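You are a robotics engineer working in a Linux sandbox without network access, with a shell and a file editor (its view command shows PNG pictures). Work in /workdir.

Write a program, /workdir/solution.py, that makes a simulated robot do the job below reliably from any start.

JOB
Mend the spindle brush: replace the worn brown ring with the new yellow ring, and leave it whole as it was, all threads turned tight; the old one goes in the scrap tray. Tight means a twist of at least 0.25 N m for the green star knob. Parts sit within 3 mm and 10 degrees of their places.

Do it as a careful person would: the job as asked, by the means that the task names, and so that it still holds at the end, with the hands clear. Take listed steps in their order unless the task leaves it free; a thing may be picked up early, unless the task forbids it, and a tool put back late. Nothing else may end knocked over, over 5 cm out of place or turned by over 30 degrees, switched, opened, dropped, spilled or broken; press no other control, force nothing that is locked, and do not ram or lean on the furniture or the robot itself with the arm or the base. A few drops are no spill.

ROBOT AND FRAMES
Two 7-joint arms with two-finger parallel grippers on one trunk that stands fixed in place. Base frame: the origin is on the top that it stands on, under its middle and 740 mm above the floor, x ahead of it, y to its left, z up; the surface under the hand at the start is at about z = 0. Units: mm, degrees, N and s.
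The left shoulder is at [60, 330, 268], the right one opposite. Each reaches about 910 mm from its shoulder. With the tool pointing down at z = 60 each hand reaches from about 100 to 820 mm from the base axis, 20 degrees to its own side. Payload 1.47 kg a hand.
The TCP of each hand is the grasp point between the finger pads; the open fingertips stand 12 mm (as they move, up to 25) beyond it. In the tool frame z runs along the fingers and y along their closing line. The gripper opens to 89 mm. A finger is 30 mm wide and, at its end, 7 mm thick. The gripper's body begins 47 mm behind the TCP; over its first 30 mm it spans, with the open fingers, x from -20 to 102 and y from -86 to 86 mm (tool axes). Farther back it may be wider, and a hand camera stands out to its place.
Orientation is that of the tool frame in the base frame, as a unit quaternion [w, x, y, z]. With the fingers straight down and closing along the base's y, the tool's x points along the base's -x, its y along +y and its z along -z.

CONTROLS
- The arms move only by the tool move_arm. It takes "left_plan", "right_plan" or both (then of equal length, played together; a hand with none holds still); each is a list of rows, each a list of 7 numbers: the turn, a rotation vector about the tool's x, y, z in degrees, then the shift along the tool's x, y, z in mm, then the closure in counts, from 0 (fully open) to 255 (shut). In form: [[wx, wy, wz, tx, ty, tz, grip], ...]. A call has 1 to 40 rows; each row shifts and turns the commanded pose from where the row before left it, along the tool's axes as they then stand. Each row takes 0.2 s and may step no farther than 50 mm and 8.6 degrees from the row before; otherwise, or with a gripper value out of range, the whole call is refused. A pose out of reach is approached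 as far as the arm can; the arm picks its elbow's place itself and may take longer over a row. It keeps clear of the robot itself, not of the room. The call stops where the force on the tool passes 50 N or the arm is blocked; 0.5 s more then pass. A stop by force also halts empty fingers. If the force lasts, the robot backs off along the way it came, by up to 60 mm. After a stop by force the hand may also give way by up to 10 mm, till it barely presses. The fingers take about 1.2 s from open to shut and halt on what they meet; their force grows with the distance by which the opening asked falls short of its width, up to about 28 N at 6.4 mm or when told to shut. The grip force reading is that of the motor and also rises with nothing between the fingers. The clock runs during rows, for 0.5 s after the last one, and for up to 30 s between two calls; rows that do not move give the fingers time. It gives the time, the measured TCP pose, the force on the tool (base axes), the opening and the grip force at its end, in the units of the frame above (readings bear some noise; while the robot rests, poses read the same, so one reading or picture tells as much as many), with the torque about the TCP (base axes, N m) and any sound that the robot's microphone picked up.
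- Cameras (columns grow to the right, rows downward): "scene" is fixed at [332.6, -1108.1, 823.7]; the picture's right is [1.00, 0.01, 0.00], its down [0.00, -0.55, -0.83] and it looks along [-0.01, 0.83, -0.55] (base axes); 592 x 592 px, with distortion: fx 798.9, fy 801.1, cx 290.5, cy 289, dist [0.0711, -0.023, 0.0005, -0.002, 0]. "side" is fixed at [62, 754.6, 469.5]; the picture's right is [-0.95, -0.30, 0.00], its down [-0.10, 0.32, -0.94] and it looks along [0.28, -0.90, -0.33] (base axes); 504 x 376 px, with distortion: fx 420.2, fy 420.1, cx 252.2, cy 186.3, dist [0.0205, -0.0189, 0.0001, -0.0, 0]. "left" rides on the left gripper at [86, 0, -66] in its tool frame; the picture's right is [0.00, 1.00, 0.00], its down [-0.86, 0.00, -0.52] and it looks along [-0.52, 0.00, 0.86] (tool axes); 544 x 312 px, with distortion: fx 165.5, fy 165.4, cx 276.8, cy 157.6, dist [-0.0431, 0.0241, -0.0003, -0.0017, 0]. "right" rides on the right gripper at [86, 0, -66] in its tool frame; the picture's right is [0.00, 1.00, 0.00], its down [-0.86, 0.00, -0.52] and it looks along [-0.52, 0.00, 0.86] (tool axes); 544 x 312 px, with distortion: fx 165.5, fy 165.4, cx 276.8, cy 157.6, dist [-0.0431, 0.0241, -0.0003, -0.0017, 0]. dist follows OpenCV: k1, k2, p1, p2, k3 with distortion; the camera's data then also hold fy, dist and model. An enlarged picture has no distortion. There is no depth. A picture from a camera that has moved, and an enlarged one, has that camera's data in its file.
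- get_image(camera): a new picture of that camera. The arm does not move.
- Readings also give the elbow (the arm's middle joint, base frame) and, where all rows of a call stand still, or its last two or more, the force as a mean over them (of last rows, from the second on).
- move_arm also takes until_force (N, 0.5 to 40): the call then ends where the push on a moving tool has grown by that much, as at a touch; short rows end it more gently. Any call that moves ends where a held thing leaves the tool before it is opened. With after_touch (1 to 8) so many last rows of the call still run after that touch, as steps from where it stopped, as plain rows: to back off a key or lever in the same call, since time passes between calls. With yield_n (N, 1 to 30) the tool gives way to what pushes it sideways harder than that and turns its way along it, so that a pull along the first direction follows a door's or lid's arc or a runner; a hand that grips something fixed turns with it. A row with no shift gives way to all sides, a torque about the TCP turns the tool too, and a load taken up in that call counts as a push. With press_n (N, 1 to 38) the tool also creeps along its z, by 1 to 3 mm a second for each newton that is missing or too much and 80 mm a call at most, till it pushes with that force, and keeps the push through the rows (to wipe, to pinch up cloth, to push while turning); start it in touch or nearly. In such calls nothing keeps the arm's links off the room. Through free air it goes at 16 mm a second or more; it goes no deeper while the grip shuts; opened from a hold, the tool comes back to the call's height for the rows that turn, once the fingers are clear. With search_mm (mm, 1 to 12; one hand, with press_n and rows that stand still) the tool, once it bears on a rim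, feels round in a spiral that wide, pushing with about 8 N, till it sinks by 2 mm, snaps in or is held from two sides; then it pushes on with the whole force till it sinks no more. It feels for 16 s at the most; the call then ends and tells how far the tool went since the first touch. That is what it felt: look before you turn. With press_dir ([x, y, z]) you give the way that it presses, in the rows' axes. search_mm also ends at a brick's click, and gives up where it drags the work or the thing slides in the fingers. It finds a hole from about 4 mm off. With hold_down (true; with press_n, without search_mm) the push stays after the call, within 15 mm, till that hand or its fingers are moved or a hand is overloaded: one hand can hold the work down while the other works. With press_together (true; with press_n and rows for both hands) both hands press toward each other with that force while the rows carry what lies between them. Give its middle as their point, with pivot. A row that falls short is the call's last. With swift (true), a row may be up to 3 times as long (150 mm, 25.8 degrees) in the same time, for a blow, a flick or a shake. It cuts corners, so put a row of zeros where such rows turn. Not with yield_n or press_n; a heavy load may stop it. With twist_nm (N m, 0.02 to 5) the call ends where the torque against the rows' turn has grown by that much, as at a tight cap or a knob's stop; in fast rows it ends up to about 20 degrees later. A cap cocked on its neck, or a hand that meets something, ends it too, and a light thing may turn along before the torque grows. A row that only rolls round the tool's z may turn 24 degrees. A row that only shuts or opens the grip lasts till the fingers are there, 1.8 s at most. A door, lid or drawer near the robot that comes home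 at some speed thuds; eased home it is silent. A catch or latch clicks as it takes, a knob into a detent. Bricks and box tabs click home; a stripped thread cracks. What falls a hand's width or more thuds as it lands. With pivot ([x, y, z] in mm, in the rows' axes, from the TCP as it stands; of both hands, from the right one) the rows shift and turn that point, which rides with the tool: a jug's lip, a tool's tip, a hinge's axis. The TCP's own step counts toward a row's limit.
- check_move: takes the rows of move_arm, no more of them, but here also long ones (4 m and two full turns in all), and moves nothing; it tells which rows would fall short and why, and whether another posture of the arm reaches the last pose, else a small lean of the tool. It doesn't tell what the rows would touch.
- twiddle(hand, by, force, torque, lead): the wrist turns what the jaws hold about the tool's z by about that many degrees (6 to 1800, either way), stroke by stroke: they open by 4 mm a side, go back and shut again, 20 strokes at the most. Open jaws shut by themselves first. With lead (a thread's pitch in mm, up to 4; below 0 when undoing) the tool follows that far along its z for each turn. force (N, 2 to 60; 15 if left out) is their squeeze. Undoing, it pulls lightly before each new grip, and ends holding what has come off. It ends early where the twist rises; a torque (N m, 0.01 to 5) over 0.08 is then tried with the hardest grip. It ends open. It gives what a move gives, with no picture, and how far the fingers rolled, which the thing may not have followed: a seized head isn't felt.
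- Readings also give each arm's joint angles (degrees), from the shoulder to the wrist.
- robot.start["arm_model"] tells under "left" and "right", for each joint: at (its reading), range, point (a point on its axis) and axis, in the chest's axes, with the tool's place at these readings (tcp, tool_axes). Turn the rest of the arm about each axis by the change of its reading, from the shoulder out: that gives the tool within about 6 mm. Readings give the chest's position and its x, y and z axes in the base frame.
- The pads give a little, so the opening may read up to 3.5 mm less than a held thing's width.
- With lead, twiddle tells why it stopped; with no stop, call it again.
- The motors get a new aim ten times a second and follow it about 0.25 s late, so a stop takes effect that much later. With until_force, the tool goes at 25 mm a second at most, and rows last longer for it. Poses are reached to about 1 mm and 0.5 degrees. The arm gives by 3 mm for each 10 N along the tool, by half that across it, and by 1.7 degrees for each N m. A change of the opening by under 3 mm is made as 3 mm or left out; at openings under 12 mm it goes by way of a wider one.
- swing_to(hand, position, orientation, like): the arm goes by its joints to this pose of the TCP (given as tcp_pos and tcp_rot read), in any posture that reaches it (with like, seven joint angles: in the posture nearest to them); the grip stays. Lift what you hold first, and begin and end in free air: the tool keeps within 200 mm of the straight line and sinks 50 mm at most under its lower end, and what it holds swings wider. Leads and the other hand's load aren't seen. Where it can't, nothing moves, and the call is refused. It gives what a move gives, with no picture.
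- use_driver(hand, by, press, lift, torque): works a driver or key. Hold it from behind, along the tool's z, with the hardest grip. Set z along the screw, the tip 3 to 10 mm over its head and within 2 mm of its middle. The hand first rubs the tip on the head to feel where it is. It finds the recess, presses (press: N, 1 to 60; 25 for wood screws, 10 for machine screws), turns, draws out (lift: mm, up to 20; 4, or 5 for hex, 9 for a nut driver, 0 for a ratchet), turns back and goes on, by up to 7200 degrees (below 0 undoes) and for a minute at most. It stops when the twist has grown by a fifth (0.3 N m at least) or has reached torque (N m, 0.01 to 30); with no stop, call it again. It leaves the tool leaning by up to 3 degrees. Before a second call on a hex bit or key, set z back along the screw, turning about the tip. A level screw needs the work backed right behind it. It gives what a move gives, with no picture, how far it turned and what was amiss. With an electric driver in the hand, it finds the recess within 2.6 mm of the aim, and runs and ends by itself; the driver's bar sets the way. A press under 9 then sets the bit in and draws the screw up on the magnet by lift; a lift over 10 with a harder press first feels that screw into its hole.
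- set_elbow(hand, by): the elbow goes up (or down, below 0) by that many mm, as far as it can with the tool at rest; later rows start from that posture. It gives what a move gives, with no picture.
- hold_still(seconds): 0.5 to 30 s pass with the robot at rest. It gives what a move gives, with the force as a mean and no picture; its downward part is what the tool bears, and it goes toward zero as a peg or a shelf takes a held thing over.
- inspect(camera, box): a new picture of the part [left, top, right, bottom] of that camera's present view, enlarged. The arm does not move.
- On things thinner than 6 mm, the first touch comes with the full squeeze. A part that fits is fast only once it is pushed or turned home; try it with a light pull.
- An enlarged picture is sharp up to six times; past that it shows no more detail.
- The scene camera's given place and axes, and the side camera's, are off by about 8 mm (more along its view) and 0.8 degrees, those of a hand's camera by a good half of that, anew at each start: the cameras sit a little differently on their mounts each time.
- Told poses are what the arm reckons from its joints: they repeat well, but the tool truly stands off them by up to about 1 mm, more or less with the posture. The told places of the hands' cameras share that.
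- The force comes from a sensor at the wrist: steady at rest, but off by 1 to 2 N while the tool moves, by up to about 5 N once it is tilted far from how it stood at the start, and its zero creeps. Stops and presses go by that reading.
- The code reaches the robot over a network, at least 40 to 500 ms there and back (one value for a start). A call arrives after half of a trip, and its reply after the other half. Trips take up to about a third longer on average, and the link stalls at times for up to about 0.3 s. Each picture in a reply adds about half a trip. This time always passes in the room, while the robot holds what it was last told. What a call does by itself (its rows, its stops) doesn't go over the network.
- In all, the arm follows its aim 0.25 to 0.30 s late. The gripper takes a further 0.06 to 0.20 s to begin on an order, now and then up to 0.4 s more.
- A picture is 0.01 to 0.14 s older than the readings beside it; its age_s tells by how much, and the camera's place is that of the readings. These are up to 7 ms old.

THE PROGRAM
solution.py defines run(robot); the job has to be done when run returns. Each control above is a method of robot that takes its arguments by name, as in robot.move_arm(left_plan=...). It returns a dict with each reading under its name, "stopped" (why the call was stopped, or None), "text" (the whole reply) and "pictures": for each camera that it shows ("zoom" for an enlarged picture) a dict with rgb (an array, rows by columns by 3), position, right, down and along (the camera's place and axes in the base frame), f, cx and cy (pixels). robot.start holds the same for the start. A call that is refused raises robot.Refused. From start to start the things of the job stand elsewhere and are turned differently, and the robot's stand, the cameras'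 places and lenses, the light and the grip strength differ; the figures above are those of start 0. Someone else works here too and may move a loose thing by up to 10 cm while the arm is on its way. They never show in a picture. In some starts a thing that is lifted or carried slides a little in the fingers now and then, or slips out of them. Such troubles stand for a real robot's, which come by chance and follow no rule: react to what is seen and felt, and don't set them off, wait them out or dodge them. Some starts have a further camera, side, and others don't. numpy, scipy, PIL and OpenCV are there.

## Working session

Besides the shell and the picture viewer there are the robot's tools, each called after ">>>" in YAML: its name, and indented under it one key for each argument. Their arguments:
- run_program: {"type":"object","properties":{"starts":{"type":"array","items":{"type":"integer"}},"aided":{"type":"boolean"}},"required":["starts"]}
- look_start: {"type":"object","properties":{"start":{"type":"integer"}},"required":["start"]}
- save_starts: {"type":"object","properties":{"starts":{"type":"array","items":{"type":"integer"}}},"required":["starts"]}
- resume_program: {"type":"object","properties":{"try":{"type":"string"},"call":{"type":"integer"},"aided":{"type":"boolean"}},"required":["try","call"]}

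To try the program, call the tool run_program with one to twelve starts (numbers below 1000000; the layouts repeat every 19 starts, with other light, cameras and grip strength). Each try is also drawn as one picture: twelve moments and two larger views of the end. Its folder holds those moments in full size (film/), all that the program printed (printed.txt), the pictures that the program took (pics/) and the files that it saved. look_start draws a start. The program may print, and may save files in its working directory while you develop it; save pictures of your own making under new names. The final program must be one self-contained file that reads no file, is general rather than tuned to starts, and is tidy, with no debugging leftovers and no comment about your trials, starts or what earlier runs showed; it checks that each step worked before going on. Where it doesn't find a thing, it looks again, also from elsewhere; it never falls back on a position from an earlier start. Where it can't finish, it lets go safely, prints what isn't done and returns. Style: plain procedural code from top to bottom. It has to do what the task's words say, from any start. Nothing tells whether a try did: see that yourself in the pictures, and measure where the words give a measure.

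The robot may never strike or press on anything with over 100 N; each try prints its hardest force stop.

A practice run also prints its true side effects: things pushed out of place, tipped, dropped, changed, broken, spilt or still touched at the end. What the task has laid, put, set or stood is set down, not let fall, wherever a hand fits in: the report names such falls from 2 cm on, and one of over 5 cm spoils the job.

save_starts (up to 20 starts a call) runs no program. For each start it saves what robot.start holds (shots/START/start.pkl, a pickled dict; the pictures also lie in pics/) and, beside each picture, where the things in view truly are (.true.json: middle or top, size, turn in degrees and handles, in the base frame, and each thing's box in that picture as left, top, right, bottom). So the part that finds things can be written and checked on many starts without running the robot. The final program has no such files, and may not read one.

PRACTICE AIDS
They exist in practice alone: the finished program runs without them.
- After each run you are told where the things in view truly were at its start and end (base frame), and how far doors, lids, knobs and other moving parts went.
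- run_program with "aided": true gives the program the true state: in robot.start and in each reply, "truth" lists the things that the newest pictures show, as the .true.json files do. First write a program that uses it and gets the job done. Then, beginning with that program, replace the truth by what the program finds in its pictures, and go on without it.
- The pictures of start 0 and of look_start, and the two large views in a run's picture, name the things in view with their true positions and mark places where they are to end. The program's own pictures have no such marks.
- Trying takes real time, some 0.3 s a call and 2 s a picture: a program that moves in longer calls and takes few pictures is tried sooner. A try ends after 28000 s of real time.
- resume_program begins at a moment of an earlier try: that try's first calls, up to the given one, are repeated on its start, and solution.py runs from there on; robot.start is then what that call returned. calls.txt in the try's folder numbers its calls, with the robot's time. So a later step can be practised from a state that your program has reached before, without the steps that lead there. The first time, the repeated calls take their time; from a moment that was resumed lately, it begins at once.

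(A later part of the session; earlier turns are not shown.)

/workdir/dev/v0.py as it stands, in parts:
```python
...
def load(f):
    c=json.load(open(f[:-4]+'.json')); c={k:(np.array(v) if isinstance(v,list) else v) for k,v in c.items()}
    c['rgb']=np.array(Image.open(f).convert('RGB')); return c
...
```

View /tmp/a.png

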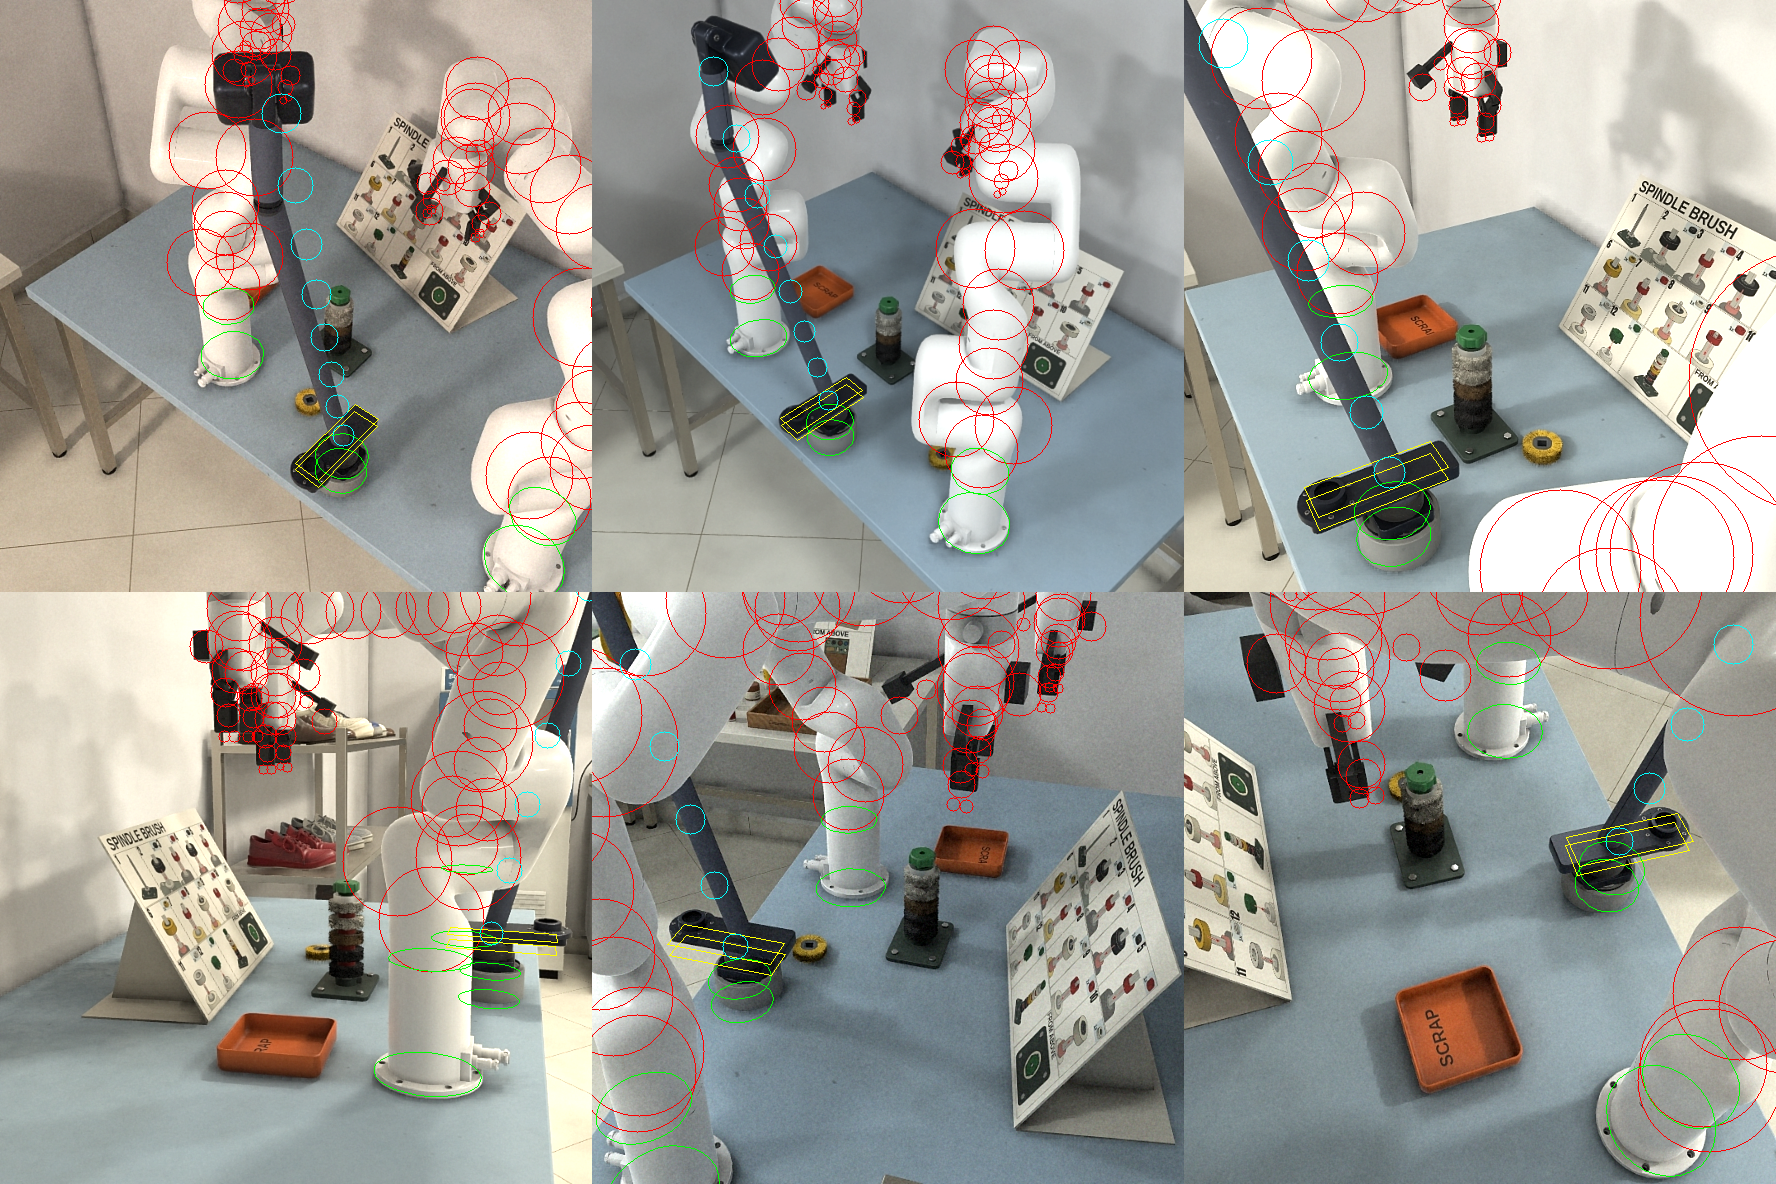

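```bash
cd /workdir; ls; ls dev runs; cat dev/lib0.py; cat dev/kin.py
```

```text
dev
pics
runs
shots
solution.py
start0
summ.py
dev:
e1.py
e2.py
e3.py
e4.py
e5.py
e6.py
kin.py
lib0.py
mont.py
t1.py
t2.py
v0.py

runs:
002_start0
003_start0
004_start0
005_start1
005_start10
005_start11
005_start12
005_start2
005_start3
005_start4
005_start5
005_start6
005_start7
005_start8
005_start9
006_start0
006_start13
006_start14
006_start15
006_start16
006_start17
006_start18
007_start0
008_start0
import numpy as np, cv2, time, pickle
from scipy.spatial.transform import Rotation as Rot
S={}
def pose(h):
    r=S['r']; q=r[h+'_tcp_rot']
    return np.array(r[h+'_tcp_pos'],float), Rot.from_quat([q[1],q[2],q[3],q[0]]).as_matrix()
def ori(az,tilt=0):
    # az: heading in which the camera looks; tilt leans the fingers toward that heading
    return Rot.from_euler('z',az,degrees=True).as_matrix()@Rot.from_euler('y',-tilt,degrees=True).as_matrix()@np.diag([-1.,1,-1])
def rows(p0,R0,p1,R1,g,step=45,turn=8):
    rv=Rot.from_matrix(R0.T@R1).as_rotvec()
    n=int(max(1,np.ceil(np.linalg.norm(p1-p0)/step),np.ceil(np.degrees(np.linalg.norm(rv))/turn)))
    out=[];R=R0
    for i in range(n):
        out.append([*np.degrees(rv/n),*(R.T@(p1-p0)/n),g]); R=R@Rot.from_rotvec(rv/n).as_matrix()
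    return [[float(x) for x in r] for r in out]
def call(name,**k):
    t=time.time()
    r=getattr(S['robot'],name)(**k)
    if 'left_tcp_pos' in r: S['r']=r
    return r
def show(h,tag=''):
    r=S['r']; print(tag,'t',r['clock'],r[h+'_tcp_pos'],r[h+'_tcp_rot'],'F',r[h+'_force'],'M',r[h+'_moment'],'w',r[h+'_width'],r[h+'_finger_force'],'J',r[h+'_joint angles'],r.get('stopped'),list(r.get('pictures',{})))
def go(h,p,R=None,g=None,step=45,turn=8,**k):
    p0,R0=pose(h)
    if R is None:R=R0
    if g is None:g=S.get('g'+h,0)
    S['g'+h]=g
    rr=rows(p0,R0,np.array(p,float),R,g,step,turn)
    for i in range(0,len(rr),40):
        r=call('move_arm',**{h+'_plan':rr[i:i+40]},**k)
        if r['stopped']:break
    show(h,'go %s'%np.round(p,1))
    return r
def grip(h,g):
    S['g'+h]=g
    r=call('move_arm',**{h+'_plan':[[0,0,0,0,0,0,g]]}); show(h,'grip %d'%g); return r
def proj(c,P):
    d=np.array(P,float)-c['position']; v=np.array([d@c['right'],d@c['down'],d@c['along']])
    return np.array([c['cx']+c['f']*v[0]/v[2],c['cy']+c['f']*v[1]/v[2]]),v[2]
def zoom(cam,P,size):
    c=call('get_image',camera=cam)['pictures'][cam]
    u,z=proj(c,P); s=size*c['f']/z/2
    H,W=c['rgb'].shape[:2]
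    box=[int(max(0,u[0]-s)),int(max(0,u[1]-s)),int(min(W,u[0]+s)),int(min(H,u[1]+s))]
    r=call('inspect',camera=cam,box=box); z=r['pictures']['zoom']
    print('zoom',box,z['rgb'].shape,{k:v for k,v in z.items() if k!='rgb'})
    return z
def truth(name):
    return [t for t in S['robot'].start['truth'] if t['name']==name]
def ori(heading, tilt=0.0):
    h, t = np.radians(heading), np.radians(tilt)
    x = np.array([np.cos(t) * np.cos(h), np.cos(t) * np.sin(h), np.sin(t)])
    z = np.array([np.sin(t) * np.cos(h), np.sin(t) * np.sin(h), -np.cos(t)])
    return np.column_stack([x, np.cross(z, x), z])

def chain(hand, q):
    m = S['model'][hand]
    q = np.atleast_2d(q)
    R = np.tile(np.eye(3), (len(q), 1, 1)); t = np.tile(S['chest'], (len(q), 1))
    points, axes = [], []
    for j in range(7):
        a, p = np.array(m['axis'][j]), np.array(m['point'][j])
        a = a/np.linalg.norm(a)
        points.append(R @ p + t); axes.append(R @ a)
        turn = Rot.from_rotvec(np.radians(q[:, j] - m['at'][j])[:, None] * a).as_matrix()
        R = R @ turn
        t = points[-1] - R @ p
    return R @ np.array(m['tcp']) + t, R @ np.array(m['tool_axes']).T, np.stack(points, 1), np.stack(axes, 1)

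def solve(hand, P, R, j3=0.0):
    P = np.atleast_2d(np.array(P,float)); R = np.broadcast_to(R, (len(P), 3, 3))
    side = 1.0 if hand == 'left' else -1.0
    wrist = P - 247 * R[:, :, 2] - [60, 330 * side, 0]
    bearing = np.degrees(np.arctan2(wrist[:, 1], wrist[:, 0]))
    heading = np.degrees(np.arctan2(R[:, 1, 0], R[:, 0, 0]))
    q = np.tile([0., 5, j3, 105, 0, 70, 0], (len(P), 1))
    q[:, 0] = -side * bearing - j3
    q[:, 6] = side * (heading - bearing)
    free = [0, 1, 3, 4, 5, 6]
    for _ in range(25):
        p, r, points, axes = chain(hand, q)
        e = np.hstack([P - p, 200 * Rot.from_matrix(R @ r.transpose(0, 2, 1)).as_rotvec()])
        J = np.concatenate([np.cross(axes, p[:, None] - points), 200 * axes], 2)[:, free]
        d = np.linalg.solve(J @ J.transpose(0, 2, 1) + 100 * np.eye(6), J @ e[:, :, None])[:, :, 0]
        q[:, free] += np.degrees(d / np.maximum(1, np.abs(d).max(1, keepdims=True) / 0.35))
    q = (q + 180) % 360 - 180
    lo, hi = np.array(S['model'][hand]['range']).T
    margin = np.minimum(q - lo, hi - q).min(1)
    return q, np.where(np.linalg.norm(e, axis=1) < 2, margin, -100)

def quat(R):
    x,y,z,w=Rot.from_matrix(R).as_quat(); return [float(w),float(x),float(y),float(z)]
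def swing(h,p,R,j3=0):
    q,m=solve(h,p,R,j3)
    try:
        r=call('swing_to',hand=h,position=[float(v) for v in p],orientation=quat(R),like=[float(v) for v in q[0]])
        show(h,'swing %s %s'%(np.round(p),np.round(q[0]))); return r
    except S['robot'].Refused as e:
        print('refused',h,p,q,m,e)
def init(robot):
    S['robot']=robot; S['r']=robot.start; S['model']=robot.start['arm_model']; S['chest']=np.array(robot.start['chest position'],float)
def tr(names):
    for t in S['r'].get('truth',[]):
        if any(n in t['name'] for n in names): print('   T',t['name'],t.get('centre'),t['yaw'],t.get('tilt'))
```

```bash
cd /workdir; cat dev/e5.py; echo ------; cat dev/e6.py; echo -----; cat dev/v0.py; echo -----; cat dev/t2.py; echo ----; cat dev/mont.py; cat summ.py; nproc; free -g
```

```text
T=35
def show(h,tag=''):
    r=S['r']; print(tag,'t',r['clock'],r[h+'_tcp_pos'],'F',r[h+'_force'],'M',r[h+'_moment'],'w',r[h+'_width'],r[h+'_finger_force'],np.round(r[h+'_joint angles']),(r.get('stopped') or '')[:50])
def zoom(cam,P,size):
    c=dict(S['cam']); p,R=pose(cam)
    d=R.T@(np.array(P,float)-p)-[86,0,-66]; v=np.array([d[1],d@[-.856,0,-.517],d@[-.517,0,.856]])
    u=np.array([c['cx'],c['cy']])+c['f']*v[:2]/v[2]; s=size*c['f']/v[2]/2
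    box=[int(max(0,u[0]-s)),int(max(0,u[1]-s)),int(min(544,u[0]+s)),int(min(312,u[1]+s))]
    return call('inspect',camera=cam,box=box)['pictures']['zoom']
def tip(w): return 12-42.04+55*np.sqrt(1-((w/2-8.985)/55)**2)
def tcp(xy,z0,w,hd):
    t=np.radians(T); low=15*np.sin(t)+tip(w)*np.cos(t)-1.5; fw=-11*np.cos(t)+(tip(w)-4)*np.sin(t)+1.5
    return np.array([xy[0]-fw*np.cos(np.radians(hd)),xy[1]-fw*np.sin(np.radians(hd)),z0+low+1.5])
def cnt(w): return int((89-w)/0.35)
def run(robot):
    init(robot); S['cam']=dict(cx=276.8,cy=157.6,f=165.5)
    h='left'; S['gleft']=255
    p,R=pose(h)
    go(h,p+[0,0,50])
    swing(h,[380,130,200],ori(0,0))
    go(h,[380,130,36]); go(h,[380,130,20],until_force=3,step=3); grip(h,60); go(h,[380,130,240])
    C=np.array([223,-120.]); hd=0; R=ori(hd,T)
    parts=[('flange',40,143,10,(380,50)),('white',55,127,16,(380,-30)),('spacer',28,117,10,(300,60)),('white',55,101,16,(300,-10)),('spacer',28,91,10,(150,150)),('brown',55,76,16,(250,165))]
    for i,(n,w,z0,th,spot) in enumerate(parts):
        print('==',n)
        top=tcp(C,185,w,hd)
        if i==0: swing(h,top,R)
        go(h,top,R,g=cnt(w+20))
        zoom(h,[*C,z0+th],80)
        go(h,tcp(C,z0,w,hd),R,step=15)
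        grip(h,255)
        go(h,top,R,step=12)
        zoom(h,[*C,185+th],80); tr([n])
        go(h,tcp(spot,185,w,hd),R)
        zf=4 if n=='brown' else 0
        go(h,tcp(spot,zf+6,w,hd),R,step=35)
        go(h,tcp(spot,-4,w,hd),R,until_force=3,step=2)
        grip(h,cnt(w+20))
        go(h,tcp(spot,40,w,hd),R)
        zoom(h,[*spot,th],80); tr([n])
        go(h,tcp(spot,185,w,hd),R)
    go(h,tcp(C,185,55,hd),R)
    zoom(h,[*C,160],80)
    go(h,tcp(C-[60,0],185,55,hd),ori(hd,0))
    zoom(h,[*C,160],60)
    Y=(201,-216)
    go(h,tcp(Y,200,55,-39),ori(-39,T),g=30)
------
T=35
def show(h,tag=''):
    r=S['r']; print(tag,'t',r['clock'],r[h+'_tcp_pos'],'F',r[h+'_force'],'M',r[h+'_moment'],'w',r[h+'_width'],r[h+'_finger_force'],np.round(r[h+'_joint angles']),(r.get('stopped') or '')[:50])
def zoom(cam,P,size):
    c=dict(S['cam']); p,R=pose(cam)
    d=R.T@(np.array(P,float)-p)-[86,0,-66]; v=np.array([d[1],d@[-.856,0,-.517],d@[-.517,0,.856]])
    u=np.array([c['cx'],c['cy']])+c['f']*v[:2]/v[2]; s=size*c['f']/v[2]/2
    box=[int(max(0,u[0]-s)),int(max(0,u[1]-s)),int(min(544,u[0]+s)),int(min(312,u[1]+s))]
    return call('inspect',camera=cam,box=box)['pictures']['zoom']
def tip(w): return 12-42.04+55*np.sqrt(1-((w/2-8.985)/55)**2)
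def tcp(xy,z0,w,hd):
    t=np.radians(T); low=15*np.sin(t)+tip(w)*np.cos(t)-1.5; fw=-11*np.cos(t)+(tip(w)-4)*np.sin(t)+1.5
    return np.array([xy[0]-fw*np.cos(np.radians(hd)),xy[1]-fw*np.sin(np.radians(hd)),z0+low+1.5])
def cnt(w): return int((89-w)/0.35)

def tr(names):
    for t in S['r'].get('truth',[]):
        if any(n in t['name'] for n in names) and t['centre'][2]>60: print('   T',t['name'],t.get('centre'),t['yaw'],t.get('tilt'))
Q={}
def go(h,p,R=None,g=None,step=45,turn=8,v=False,**k):
    p0,R0=Q.get('c') or pose(h)
    if R is None:R=R0
    if g is None:g=S.get('g'+h,0)
    S['g'+h]=g
    rr=rows(p0,R0,np.array(p,float),R,g,step,turn)
    r=call('move_arm',**{h+'_plan':rr},**k)
    Q['c']=None if r['stopped'] or np.linalg.norm(pose(h)[0]-p)>3 else (np.array(p,float),R)
    if v or k: show(h,'go %s'%np.round(p,1))
    else: Q.setdefault('e',[]).append(pose(h)[0]-p)
    return r
def sw(h,p,R):
    q,m=solve(h,p,R); call('swing_to',hand=h,position=[float(v) for v in p],orientation=quat(R),like=[float(v) for v in q[0]]); Q['c']=None
def gr(h,g):
    S['g'+h]=g; call('move_arm',**{h+'_plan':[[0,0,0,0,0,0,g]]})
def run(robot):
    init(robot); S['cam']=dict(cx=276.8,cy=157.6,f=165.5)
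    h='left'; S['gleft']=30
    C=np.array([223,-120.]); Y=(201,-216)
    sw(h,tcp(Y,200,55,-129),ori(-129,T))
    go(h,tcp(Y,200,55,-39),ori(-39,T))
    go(h,tcp(Y,0,55,-39),step=25); gr(h,255); go(h,tcp(Y,185,55,-39))
    sw(h,tcp(C,185,55,0),ori(0,T))
    for dyaw,dx,dy in [(0,0,0),(6,0,0),(0,2.5,0),(0,0,2.5),(12,0,0),(0,0,0),(20,0,0),(0,0,0)]:
        print('==',dyaw,dx,dy)
        R=ori(dyaw,T); c=C+[dx,dy]
        go(h,tcp(c,174,55,dyaw),R)
        go(h,tcp(c,115,55,dyaw),R,until_force=10,step=5)
        zoom(h,[*C,pose(h)[0][2]-10],80); tr(['yellow'])
        if (dyaw,dx,dy)!=(0,0,0) or 'z' not in Q or Q['z']<2:
            Q['z']=Q.get('z',0)+((dyaw,dx,dy)==(0,0,0))
            go(h,tcp(c,174,55,dyaw),R,step=15)
    go(h,tcp(C,72,55,0),ori(0,T),until_force=6,step=5); gr(h,40); go(h,tcp(C,185,55,0),step=25); tr(['yellow'])
    for n,w,z0,th,spot,hd in [('spacer',28,91,10,(300,60),0),('white',55,101,16,(300,-9),0),('spacer',28,117,10,(150,150),90),('white',55,127,16,(381,-30),0),('flange',40,143,10,(379,49),0)]:
        print('==',n); R=ori(hd,T)
        if hd: sw(h,tcp(spot,200,w,hd),R)
        go(h,tcp(spot,185,w,hd),R,g=cnt(w+20)); go(h,tcp(spot,0,w,hd),R,step=30); gr(h,255); go(h,tcp(spot,185,w,hd),R)
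        R=ori(0,T)
        if hd: sw(h,tcp(C,185,w,0),R)
        go(h,tcp(C,178,w,0),R)
        go(h,tcp(C,z0-4,w,0),R,until_force=6,step=5); gr(h,cnt(w+20)); go(h,tcp(C,185,w,0),R,step=25)
    print('err',np.std(Q['e'],0),np.mean(Q['e'],0))
    sw(h,[380,129,200],ori(30,0)); go(h,[380,129,26],g=80); gr(h,255); show(h,'knob'); go(h,[380,129,215])
    sw(h,[223,-120,215],ori(80,0))
    zoom(h,[*C,205],80); tr(['knob','flange'])
    go(h,[223,-120,198]);go(h,[223,-120,175],until_force=4,step=2)
    zoom(h,[*C,180],80); tr(['knob'])
-----
import json,numpy as np,cv2
from PIL import Image
def load(f):
    c=json.load(open(f[:-4]+'.json')); c={k:(np.array(v) if isinstance(v,list) else v) for k,v in c.items()}
    c['rgb']=np.array(Image.open(f).convert('RGB')); return c
def pix(c,P):
    d=np.asarray(P,float)-c['position']; z=d@c['along']; x=d@c['right']/z; y=d@c['down']/z
    if 'dist' in c:
        k1,k2,p1,p2,k3=c['dist']; r=x*x+y*y; g=1+k1*r+k2*r*r
        x,y=x*g+2*p1*x*y+p2*(r+2*x*x),y*g+p1*(r+2*y*y)+2*p2*x*y
    return c['cx']+c['f']*x,c['cy']+c.get('fy',c['f'])*y
def ortho(c,P,half,res):
    a=np.arange(-half,half+1e-6,res); X,Y=np.meshgrid(a,-a)
    u,v=pix(c,np.stack([X+P[0],Y+P[1],0*X+P[2]],-1))
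    return cv2.remap(c['rgb'],u.astype('f'),v.astype('f'),cv2.INTER_LINEAR)
-----
exec(open('dev/v0.py').read())
def hand_spheres(w):
    y=w/2; s=[]
    for k in (1,-1):
        s+=[(7,k*(y+4),12,9),(-7,k*(y+4),12,9),(0,k*(y+4),-14,16),(0,k*(y+16),-42,20),(0,k*24,-72,30),(0,k*14,-110,40)]
    return np.array(s+[(0,0,-150,44),(0,0,-195,46),(0,0,-245,48),(-48,0,-105,24),(86,0,-66,23),(55,0,-100,12)],float)
def spheres(h,q,w):
    p,R,pt,ax=chain(h,q); L=hand_spheres(w)
    C=p[0]+L[:,:3]@R[0].T; r=list(L[:,3]); pt=pt[0];ax=ax[0]
    ex=[(pt[1]+45*ax[1],62),(pt[1]-45*ax[1],62),(pt[1]-[0,0,70],62),(pt[3]+35*ax[3],58),(pt[3]-35*ax[3],58),(pt[5]+35*ax[5],50),(pt[5]-35*ax[5],50)]
    ex+=[(pt[1]+(pt[2]-pt[1])*t,52) for t in (.3,.55,.8)]+[(pt[5]+ax[4]*t*(1 if h=='left' else -1),50) for t in (70,140,210,280)]
    return np.vstack([C,[e[0] for e in ex]]),r+[e[1] for e in ex]
o=[]
for s in (5,11,4,17,6,8):
    class Rb: pass
    rb=Rb(); rb.start=d=pickle.load(open(f'shots/{s}/start.pkl','rb')); init(rb)
    c=d['pictures']['scene']; im=np.clip(c['rgb']*1.4,0,255).astype('uint8').copy()
    def circ(P,r,col):
        u,v=pix(c,P); z=(P-c['position'])@c['along']
        if z>50: cv2.circle(im,(int(u),int(v)),int(r*c['f']/z),col,1)
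    def poly(P,col):
        u,v=pix(c,np.array(P,float)); cv2.polylines(im,[np.stack([u,v],1).astype('i')],True,col,1)
    for h in ('left','right'):
        for P,r in zip(*spheres(h,d[h+'_joint angles'],89)): circ(P,r,(255,0,0))
    a=np.linspace(0,6.28,30)
    for x,y,r,z in ((0,0,46,0),(0,0,46,45),(60,330,63,10),(60,-330,63,10),(60,330,48,150),(60,-330,48,150)): poly(np.stack([x+r*np.cos(a),y+r*np.sin(a),z+0*a],1),(0,255,0))
    for z in (85,105): poly([(-95,-25,z),(65,-25,z),(65,25,z),(-95,25,z)],(255,255,0))
    for t in np.linspace(0,1,8): circ(np.array([-150*t,0,105+700*t]),20,(0,255,255))
    o.append(im)
Image.fromarray(np.vstack([np.hstack(o[:3]),np.hstack(o[3:])])).save('/tmp/a.png')
----
import sys
from PIL import Image, ImageDraw
out=sys.argv[1]; cols=int(sys.argv[2]); sc=float(sys.argv[3]); fs=sys.argv[4:]
ims=[Image.open(f).convert('RGB') for f in fs]
ims=[i.resize((int(i.width*sc),int(i.height*sc)),Image.LANCZOS) for i in ims]
w=max(i.width for i in ims);h=max(i.height for i in ims)
W=Image.new('RGB',(w*cols,h*((len(ims)+cols-1)//cols)))
for j,im in enumerate(ims):
    ImageDraw.Draw(im).text((3,3),'/'.join(fs[j].split('/')[-1:]),fill=(255,255,0))
    W.paste(im,((j%cols)*w,(j//cols)*h))
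W.save(out)
import json,glob,pickle,sys
for s in range(19):
    th={}
    for f in glob.glob(f'shots/{s}/pics/*.true.json'):
        for t in json.load(open(f))['things']:
            th[(t['name'],tuple(t.get('centre',t.get('top'))))]=t
    d=pickle.load(open(f'shots/{s}/start.pkl','rb'))
    print('START',s,list(d['pictures']),d['left_tcp_pos'],d['right_tcp_pos'],d['chest position'], d['pictures']['scene']['position'])
    for k,t in sorted(th.items(),key=lambda kv:(kv[0][1][0],kv[0][1][2])):
        print('   ',t['name'],k[1],t['size'],t['yaw'])
2
               total        used        free      shared  buff/cache   available
Mem:               3           0           3           0           0           3
Swap:              0           0           0
```

```bash
cd /workdir; python3 summ.py | head -60; python3 - <<'E'
import json,pickle
d=pickle.load(open('shots/0/start.pkl','rb'))
print(d.keys())
print(json.dumps(d['arm_model'],indent=None)[:3000])
print(d['text'][:3000])
print(json.load(open('shots/0/pics/000_scene.true.json')))
E
```

```text
START 0 ['scene', 'right', 'left', 'side'] [391.7, -4.2, 398.6] [325.1, -329.2, 445.5] [-0.1, -0.1, 268.0] [  332.6 -1108.1   823.7]
    yellow ring (201.0, -216.0, 8.0) [55.0, 55.0, 16.0] -39.0
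    black ring (223.0, -120.0, 32.0) [55.0, 55.0, 16.0] -90.0
    black ring (223.0, -120.0, 58.0) [55.0, 55.0, 16.0] -90.0
    worn brown ring (223.0, -120.0, 84.0) [55.0, 55.0, 16.0] -90.0
    red spacer (223.0, -120.0, 97.0) [28.0, 28.0, 10.0] -90.0
    white ring (223.0, -120.0, 110.0) [55.0, 55.0, 16.0] -90.0
    red spacer (223.0, -120.0, 123.0) [28.0, 28.0, 10.0] -90.0
    white ring (223.0, -120.0, 136.0) [55.0, 55.0, 16.0] -90.0
    silver flange (223.0, -120.0, 149.0) [40.0, 40.0, 10.0] -90.0
    green star knob (223.0, -120.0, 164.0) [43.0, 38.0, 20.0] -90.0
    brush scrap (250.0, 165.0, 4.0) [124.0, 124.0] -87.0
    scrap tray (250.0, 165.0, 15.0) [130.0, 130.0, 30.0] -87.0
    leaflet (574.0, -201.0, 133.0) [420.0, 193.0, 265.0] -94.0
START 1 ['scene', 'right', 'left', 'side'] [384.8, 72.7, 449.6] [338.3, -316.1, 396.2] [-0.1, 0.1, 268.2] [-295.2 -471.5  678.3]
    black ring (223.0, -120.0, 32.0) [55.0, 55.0, 16.0] -90.0
    black ring (223.0, -120.0, 58.0) [55.0, 55.0, 16.0] -90.0
    worn brown ring (223.0, -120.0, 84.0) [55.0, 55.0, 16.0] -90.0
    red spacer (223.0, -120.0, 97.0) [28.0, 28.0, 10.0] -90.0
    white ring (223.0, -120.0, 110.0) [55.0, 55.0, 16.0] -90.0
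    red spacer (223.0, -120.0, 123.0) [28.0, 28.0, 10.0] -90.0
    white ring (223.0, -120.0, 136.0) [55.0, 55.0, 16.0] -90.0
    silver flange (223.0, -120.0, 149.0) [40.0, 40.0, 10.0] -90.0
    green star knob (223.0, -120.0, 164.0) [43.0, 38.0, 20.0] -90.0
    brush scrap (250.0, 165.0, 4.0) [124.0, 124.0] -87.0
    yellow ring (259.0, -17.0, 8.0) [55.0, 55.0, 16.0] -35.0
    leaflet (556.0, -96.0, 133.0) [420.0, 193.0, 265.0] -100.0
START 2 ['scene', 'right', 'left', 'side'] [320.0, -20.5, 440.9] [414.2, -479.7, 349.4] [0.1, -0.1, 268.0] [-240.4  317.1  829.8]
    yellow ring (114.0, -225.0, 8.0) [55.0, 55.0, 16.0] 139.0
    black ring (223.0, -120.0, 32.0) [55.0, 55.0, 16.0] -90.0
    black ring (223.0, -120.0, 58.0) [55.0, 55.0, 16.0] -90.0
    worn brown ring (223.0, -120.0, 84.0) [55.0, 55.0, 16.0] -90.0
    white ring (223.0, -120.0, 110.0) [55.0, 55.0, 16.0] -90.0
    red spacer (223.0, -120.0, 123.0) [28.0, 28.0, 10.0] -90.0
    white ring (223.0, -120.0, 136.0) [55.0, 55.0, 16.0] -90.0
    silver flange (223.0, -120.0, 149.0) [40.0, 40.0, 10.0] -90.0
    green star knob (223.0, -120.0, 164.0) [43.0, 38.0, 20.0] -90.0
    brush scrap (250.0, 165.0, 4.0) [124.0, 124.0] -87.0
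    leaflet (505.0, 7.0, 133.0) [420.0, 193.0, 265.0] -70.0
START 3 ['scene', 'right', 'left', 'side'] [439.7, 490.8, 433.5] [317.7, 36.0, 415.6] [-0.1, -0.1, 268.1] [-191.3 -289.7  852.8]
    black ring (223.0, 130.0, 32.0) [55.0, 55.0, 16.0] -90.0
    black ring (223.0, 130.0, 58.0) [55.0, 55.0, 16.0] -90.0
    red spacer (223.0, 130.0, 71.0) [28.0, 28.0, 10.0] -90.0
    worn brown ring (223.0, 130.0, 84.0) [55.0, 55.0, 16.0] -90.0
    red spacer (223.0, 130.0, 97.0) [28.0, 28.0, 10.0] -90.0
    white ring (223.0, 130.0, 110.0) [55.0, 55.0, 16.0] -90.0
    red spacer (223.0, 130.0, 123.0) [28.0, 28.0, 10.0] -90.0
    white ring (223.0, 130.0, 136.0) [55.0, 55.0, 16.0] -90.0
    silver flange (223.0, 130.0, 149.0) [40.0, 40.0, 10.0] -90.0
    green star knob (223.0, 130.0, 164.0) [43.0, 38.0, 20.0] -90.0
    brush scrap (250.0, 415.0, 4.0) [124.0, 124.0] -87.0
    yellow ring (274.0, -61.0, 8.0) [55.0, 55.0, 16.0] 77.0
    leaflet (581.0, 30.0, 133.0) [420.0, 193.0, 265.0] -88.0
START 4 ['scene', 'right', 'left', 'side'] [344.9, 435.2, 358.8] [434.0, -330.3, 359.4] [-0.1, 0.0, 268.0] [-217.9 -612.3  728.9]
    black ring (173.0, 130.0, 32.0) [55.0, 55.0, 16.0] -90.0
    red spacer (173.0, 130.0, 45.0) [28.0, 28.0, 10.0] -90.0
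    black ring (173.0, 130.0, 58.0) [55.0, 55.0, 16.0] -90.0
    red spacer (173.0, 130.0, 71.0) [28.0, 28.0, 10.0] -90.0
    worn brown ring (173.0, 130.0, 84.0) [55.0, 55.0, 16.0] -90.0
    red spacer (173.0, 130.0, 97.0) [28.0, 28.0, 10.0] -90.0
dict_keys(['stopped', 'text', 'clock', 'left_tcp_pos', 'left_tcp_rot', 'left_force', 'left_moment', 'left_width', 'left_finger_force', 'left_joint angles', 'left_elbow', 'right_tcp_pos', 'right_tcp_rot', 'right_force', 'right_moment', 'right_width', 'right_finger_force', 'right_joint angles', 'right_elbow', 'chest position', 'chest axes', 'pictures', 'arm_model'])
{"left": {"at": [42.4, 0.26, 2.81, 88.56, 0.0, 91.15, -134.81], "range": [[-175.0, 175.0], [-116.0, 118.0], [-175.0, 175.0], [-3.0, 181.0], [-175.0, 175.0], [-95.0, 178.0], [-175.0, 175.0]], "point": [[60.0, 330.0, 0.0], [60.0, 330.0, 0.0], [61.0, 329.1, 293.0], [97.9, 291.9, 292.8], [338.1, 50.0, 377.4], [338.1, 50.0, 377.4], [391.6, -4.0, 280.4]], "axis": [[0.0, 0.0, -1.0], [0.6743, 0.7385, 0.0], [-0.0033, 0.003, -1.0], [0.7097, 0.7045, -0.0002], [-0.7044, 0.7096, -0.0207], [0.7097, 0.7045, -0.0002], [-0.0003, 0.0006, 1.0]], "slides": [false, false, false, false, false, false, false], "tcp": [391.7, -4.1, 130.6], "tool_axes": [[-1.0, 0.0003, -0.0003], [0.0003, 1.0, -0.0006], [0.0003, -0.0006, -1.0]]}, "right": {"at": [80.08, -54.87, -32.65, 108.69, -30.07, 117.84, -135.22], "range": [[-175.0, 175.0], [-116.0, 118.0], [-175.0, 175.0], [-3.0, 181.0], [-175.0, 175.0], [-95.0, 178.0], [-175.0, 175.0]], "point": [[60.0, -330.0, 0.0], [60.0, -330.0, 0.0], [18.7, -566.0, 168.6], [51.0, -545.9, 204.8], [270.9, -382.3, 424.4], [270.9, -382.3, 424.4], [325.1, -329.0, 327.5]], "axis": [[0.0, 0.0, 1.0], [-0.985, 0.1723, 0.0], [-0.141, -0.8056, 0.5755], [-0.7759, 0.4509, 0.4412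], [0.6276, 0.6222, 0.4679], [-0.7033, 0.7108, -0.0018], [0.002, -0.0006, -1.0]], "slides": [false, false, false, false, false, false, false], "tcp": [325.4, -329.1, 177.7], "tool_axes": [[-1.0, 0.0015, -0.002], [0.0015, 1.0, -0.0006], [0.002, -0.0006, -1.0]]}}
clock: 0.0
left_tcp_pos: [391.7, -4.2, 398.6]
left_tcp_rot: [0.0, 0.0, 1.0, 0.0]
left_force: [0.0, 0.0, 0.0]
left_moment: [0.0, 0.0, 0.0]
left_width: 88.9
left_finger_force: 0.0
left_joint angles: [42.4, 0.3, 2.8, 88.6, 0.0, 91.2, -134.8]
left_elbow: [98.0, 292.0, 561.2]
right_tcp_pos: [325.1, -329.2, 445.5]
right_tcp_rot: [0.001, 0.001, 1.0, 0.0]
right_force: [0.0, 0.0, 0.0]
right_moment: [0.0, 0.0, 0.0]
right_width: 88.9
right_finger_force: 0.1
right_joint angles: [80.1, -54.9, -32.6, 108.7, -30.1, 117.8, -135.2]
right_elbow: [51.2, -546.1, 473.0]
chest position: [-0.1, -0.1, 268.0]
chest axes: [[1.0, -0.0004, 0.0], [0.0004, 1.0, 0.0], [0.0, 0.0, 1.0]]
{'time_s': 0.0, 'things': [{'name': 'black ring', 'centre': [223.0, -120.0, 32.0], 'size': [55.0, 55.0, 16.0], 'yaw': -90.0, 'tilt': 0, 'foot_top_z': [24.0, 40.0], 'box': [217, 348, 253, 371]}, {'name': 'black ring', 'centre': [223.0, -120.0, 58.0], 'size': [55.0, 55.0, 16.0], 'yaw': -90.0, 'tilt': 0, 'foot_top_z': [50.0, 66.0], 'box': [216, 334, 253, 358]}, {'name': 'yellow ring', 'centre': [201.0, -216.0, 8.0], 'size': [55.0, 55.0, 16.0], 'yaw': -39.0, 'tilt': 0, 'foot_top_z': [0.0, 16.0], 'box': [197, 392, 235, 425]}, {'name': 'red spacer', 'centre': [223.0, -120.0, 97.0], 'size': [28.0, 28.0, 10.0], 'yaw': -90.0, 'tilt': 0, 'foot_top_z': [92.0, 102.0]}, {'name': 'white ring', 'centre': [223.0, -120.0, 110.0], 'size': [55.0, 55.0, 16.0], 'yaw': -90.0, 'tilt': 0, 'foot_top_z': [102.0, 118.0], 'box': [214, 307, 251, 330]}, {'name': 'red spacer', 'centre': [223.0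, -120.0, 123.0], 'size': [28.0, 28.0, 10.0], 'yaw': -90.0, 'tilt': 0, 'foot_top_z': [118.0, 128.0]}, {'name': 'white ring', 'centre': [223.0, -120.0, 136.0], 'size': [55.0, 55.0, 16.0], 'yaw': -90.0, 'tilt': 0, 'foot_top_z': [128.0, 144.0], 'box': [213, 290, 250, 316]}, {'name': 'silver flange', 'centre': [223.0, -120.0, 149.0], 'size': [40.0, 40.0, 10.0], 'yaw': -90.0, 'tilt': 0, 'foot_top_z': [144.0, 154.0], 'box': [218, 289, 244, 305]}, {'name': 'green star knob', 'centre': [223.0, -120.0, 164.0], 'size': [43.0, 38.0, 20.0], 'yaw': -90.0, 'tilt': 0, 'foot_top_z': [154.0, 174.0], 'box': [217, 273, 244, 296]}, {'name': 'worn brown ring', 'centre': [223.0, -120.0, 84.0], 'size': [55.0, 55.0, 16.0], 'yaw': -90.0, 'tilt': 0, 'foot_top_z': [76.0, 92.0], 'box': [215, 322, 252, 344]}, {'name': 'brush scrap', 'top': [250.0, 165.0, 4.0], 'size': [124.0, 124.0], 'yaw': -87.0}, {'name': 'leaflet', 'centre': [574.0, -201.0, 133.0], 'size': [420.0, 193.0, 265.0], 'yaw': -94.0, 'tilt': 0, 'foot_top_z': [0.0, 265.0], 'box': [396, 185, 564, 523]}, {'name': 'scrap tray', 'centre': [250.0, 165.0, 15.0], 'size': [130.0, 130.0, 30.0], 'yaw': -87.0, 'tilt': 0, 'foot_top_z': [0.0, 30.0], 'box': [226, 242, 296, 292]}]}Traceback (most recent call last):
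  File "/workdir/summ.py", line 10, in <module>
    print('   ',t['name'],k[1],t['size'],t['yaw'])
    ~~~~~^^^^^^^^^^^^^^^^^^^^^^^^^^^^^^^^^^^^^^^^^
BrokenPipeError: [Errno 32] Broken pipe
```

View /workdir/start0/pics/000_scene.png

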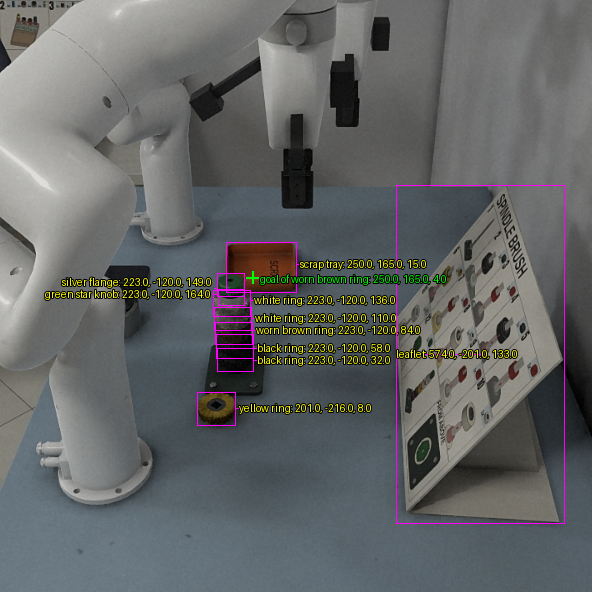

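```bash
cd /workdir; P=runs/007_start0/pics; ls $P | grep png | tr '\n' ' '; python3 dev/mont.py /tmp/a.png 4 0.7 $P/040*.png $P/044*.png $P/051*.png $P/054*.png $P/059*.png $P/065*.png $P/068*.png $P/073*.png $P/079*.png $P/111*.png $P/115*.png $P/122*.png $P/125*.png $P/128*.png runs/002_start0/pics/011*.png runs/002_start0/pics/018*.png; cat $P/044*.json | head -c 1500
```

```text
030_scene.png 040_zoom.png 044_zoom.png 051_zoom.png 054_zoom.png 059_zoom.png 065_zoom.png 068_zoom.png 073_zoom.png 079_zoom.png 083_zoom.png 087_zoom.png 094_zoom.png 097_zoom.png 101_zoom.png 108_zoom.png 111_zoom.png 115_zoom.png 122_zoom.png 125_zoom.png 128_zoom.png {"position": [252.0, -120.4, 316.8], "right": [-0.0008, -1.0, -0.0008], "down": [-0.9976, 0.0007, -0.0689], "along": [0.0689, 0.0008, -0.9976], "f": 458.7, "cx": 272.1, "cy": 12.9, "age_s": 0.025}
```

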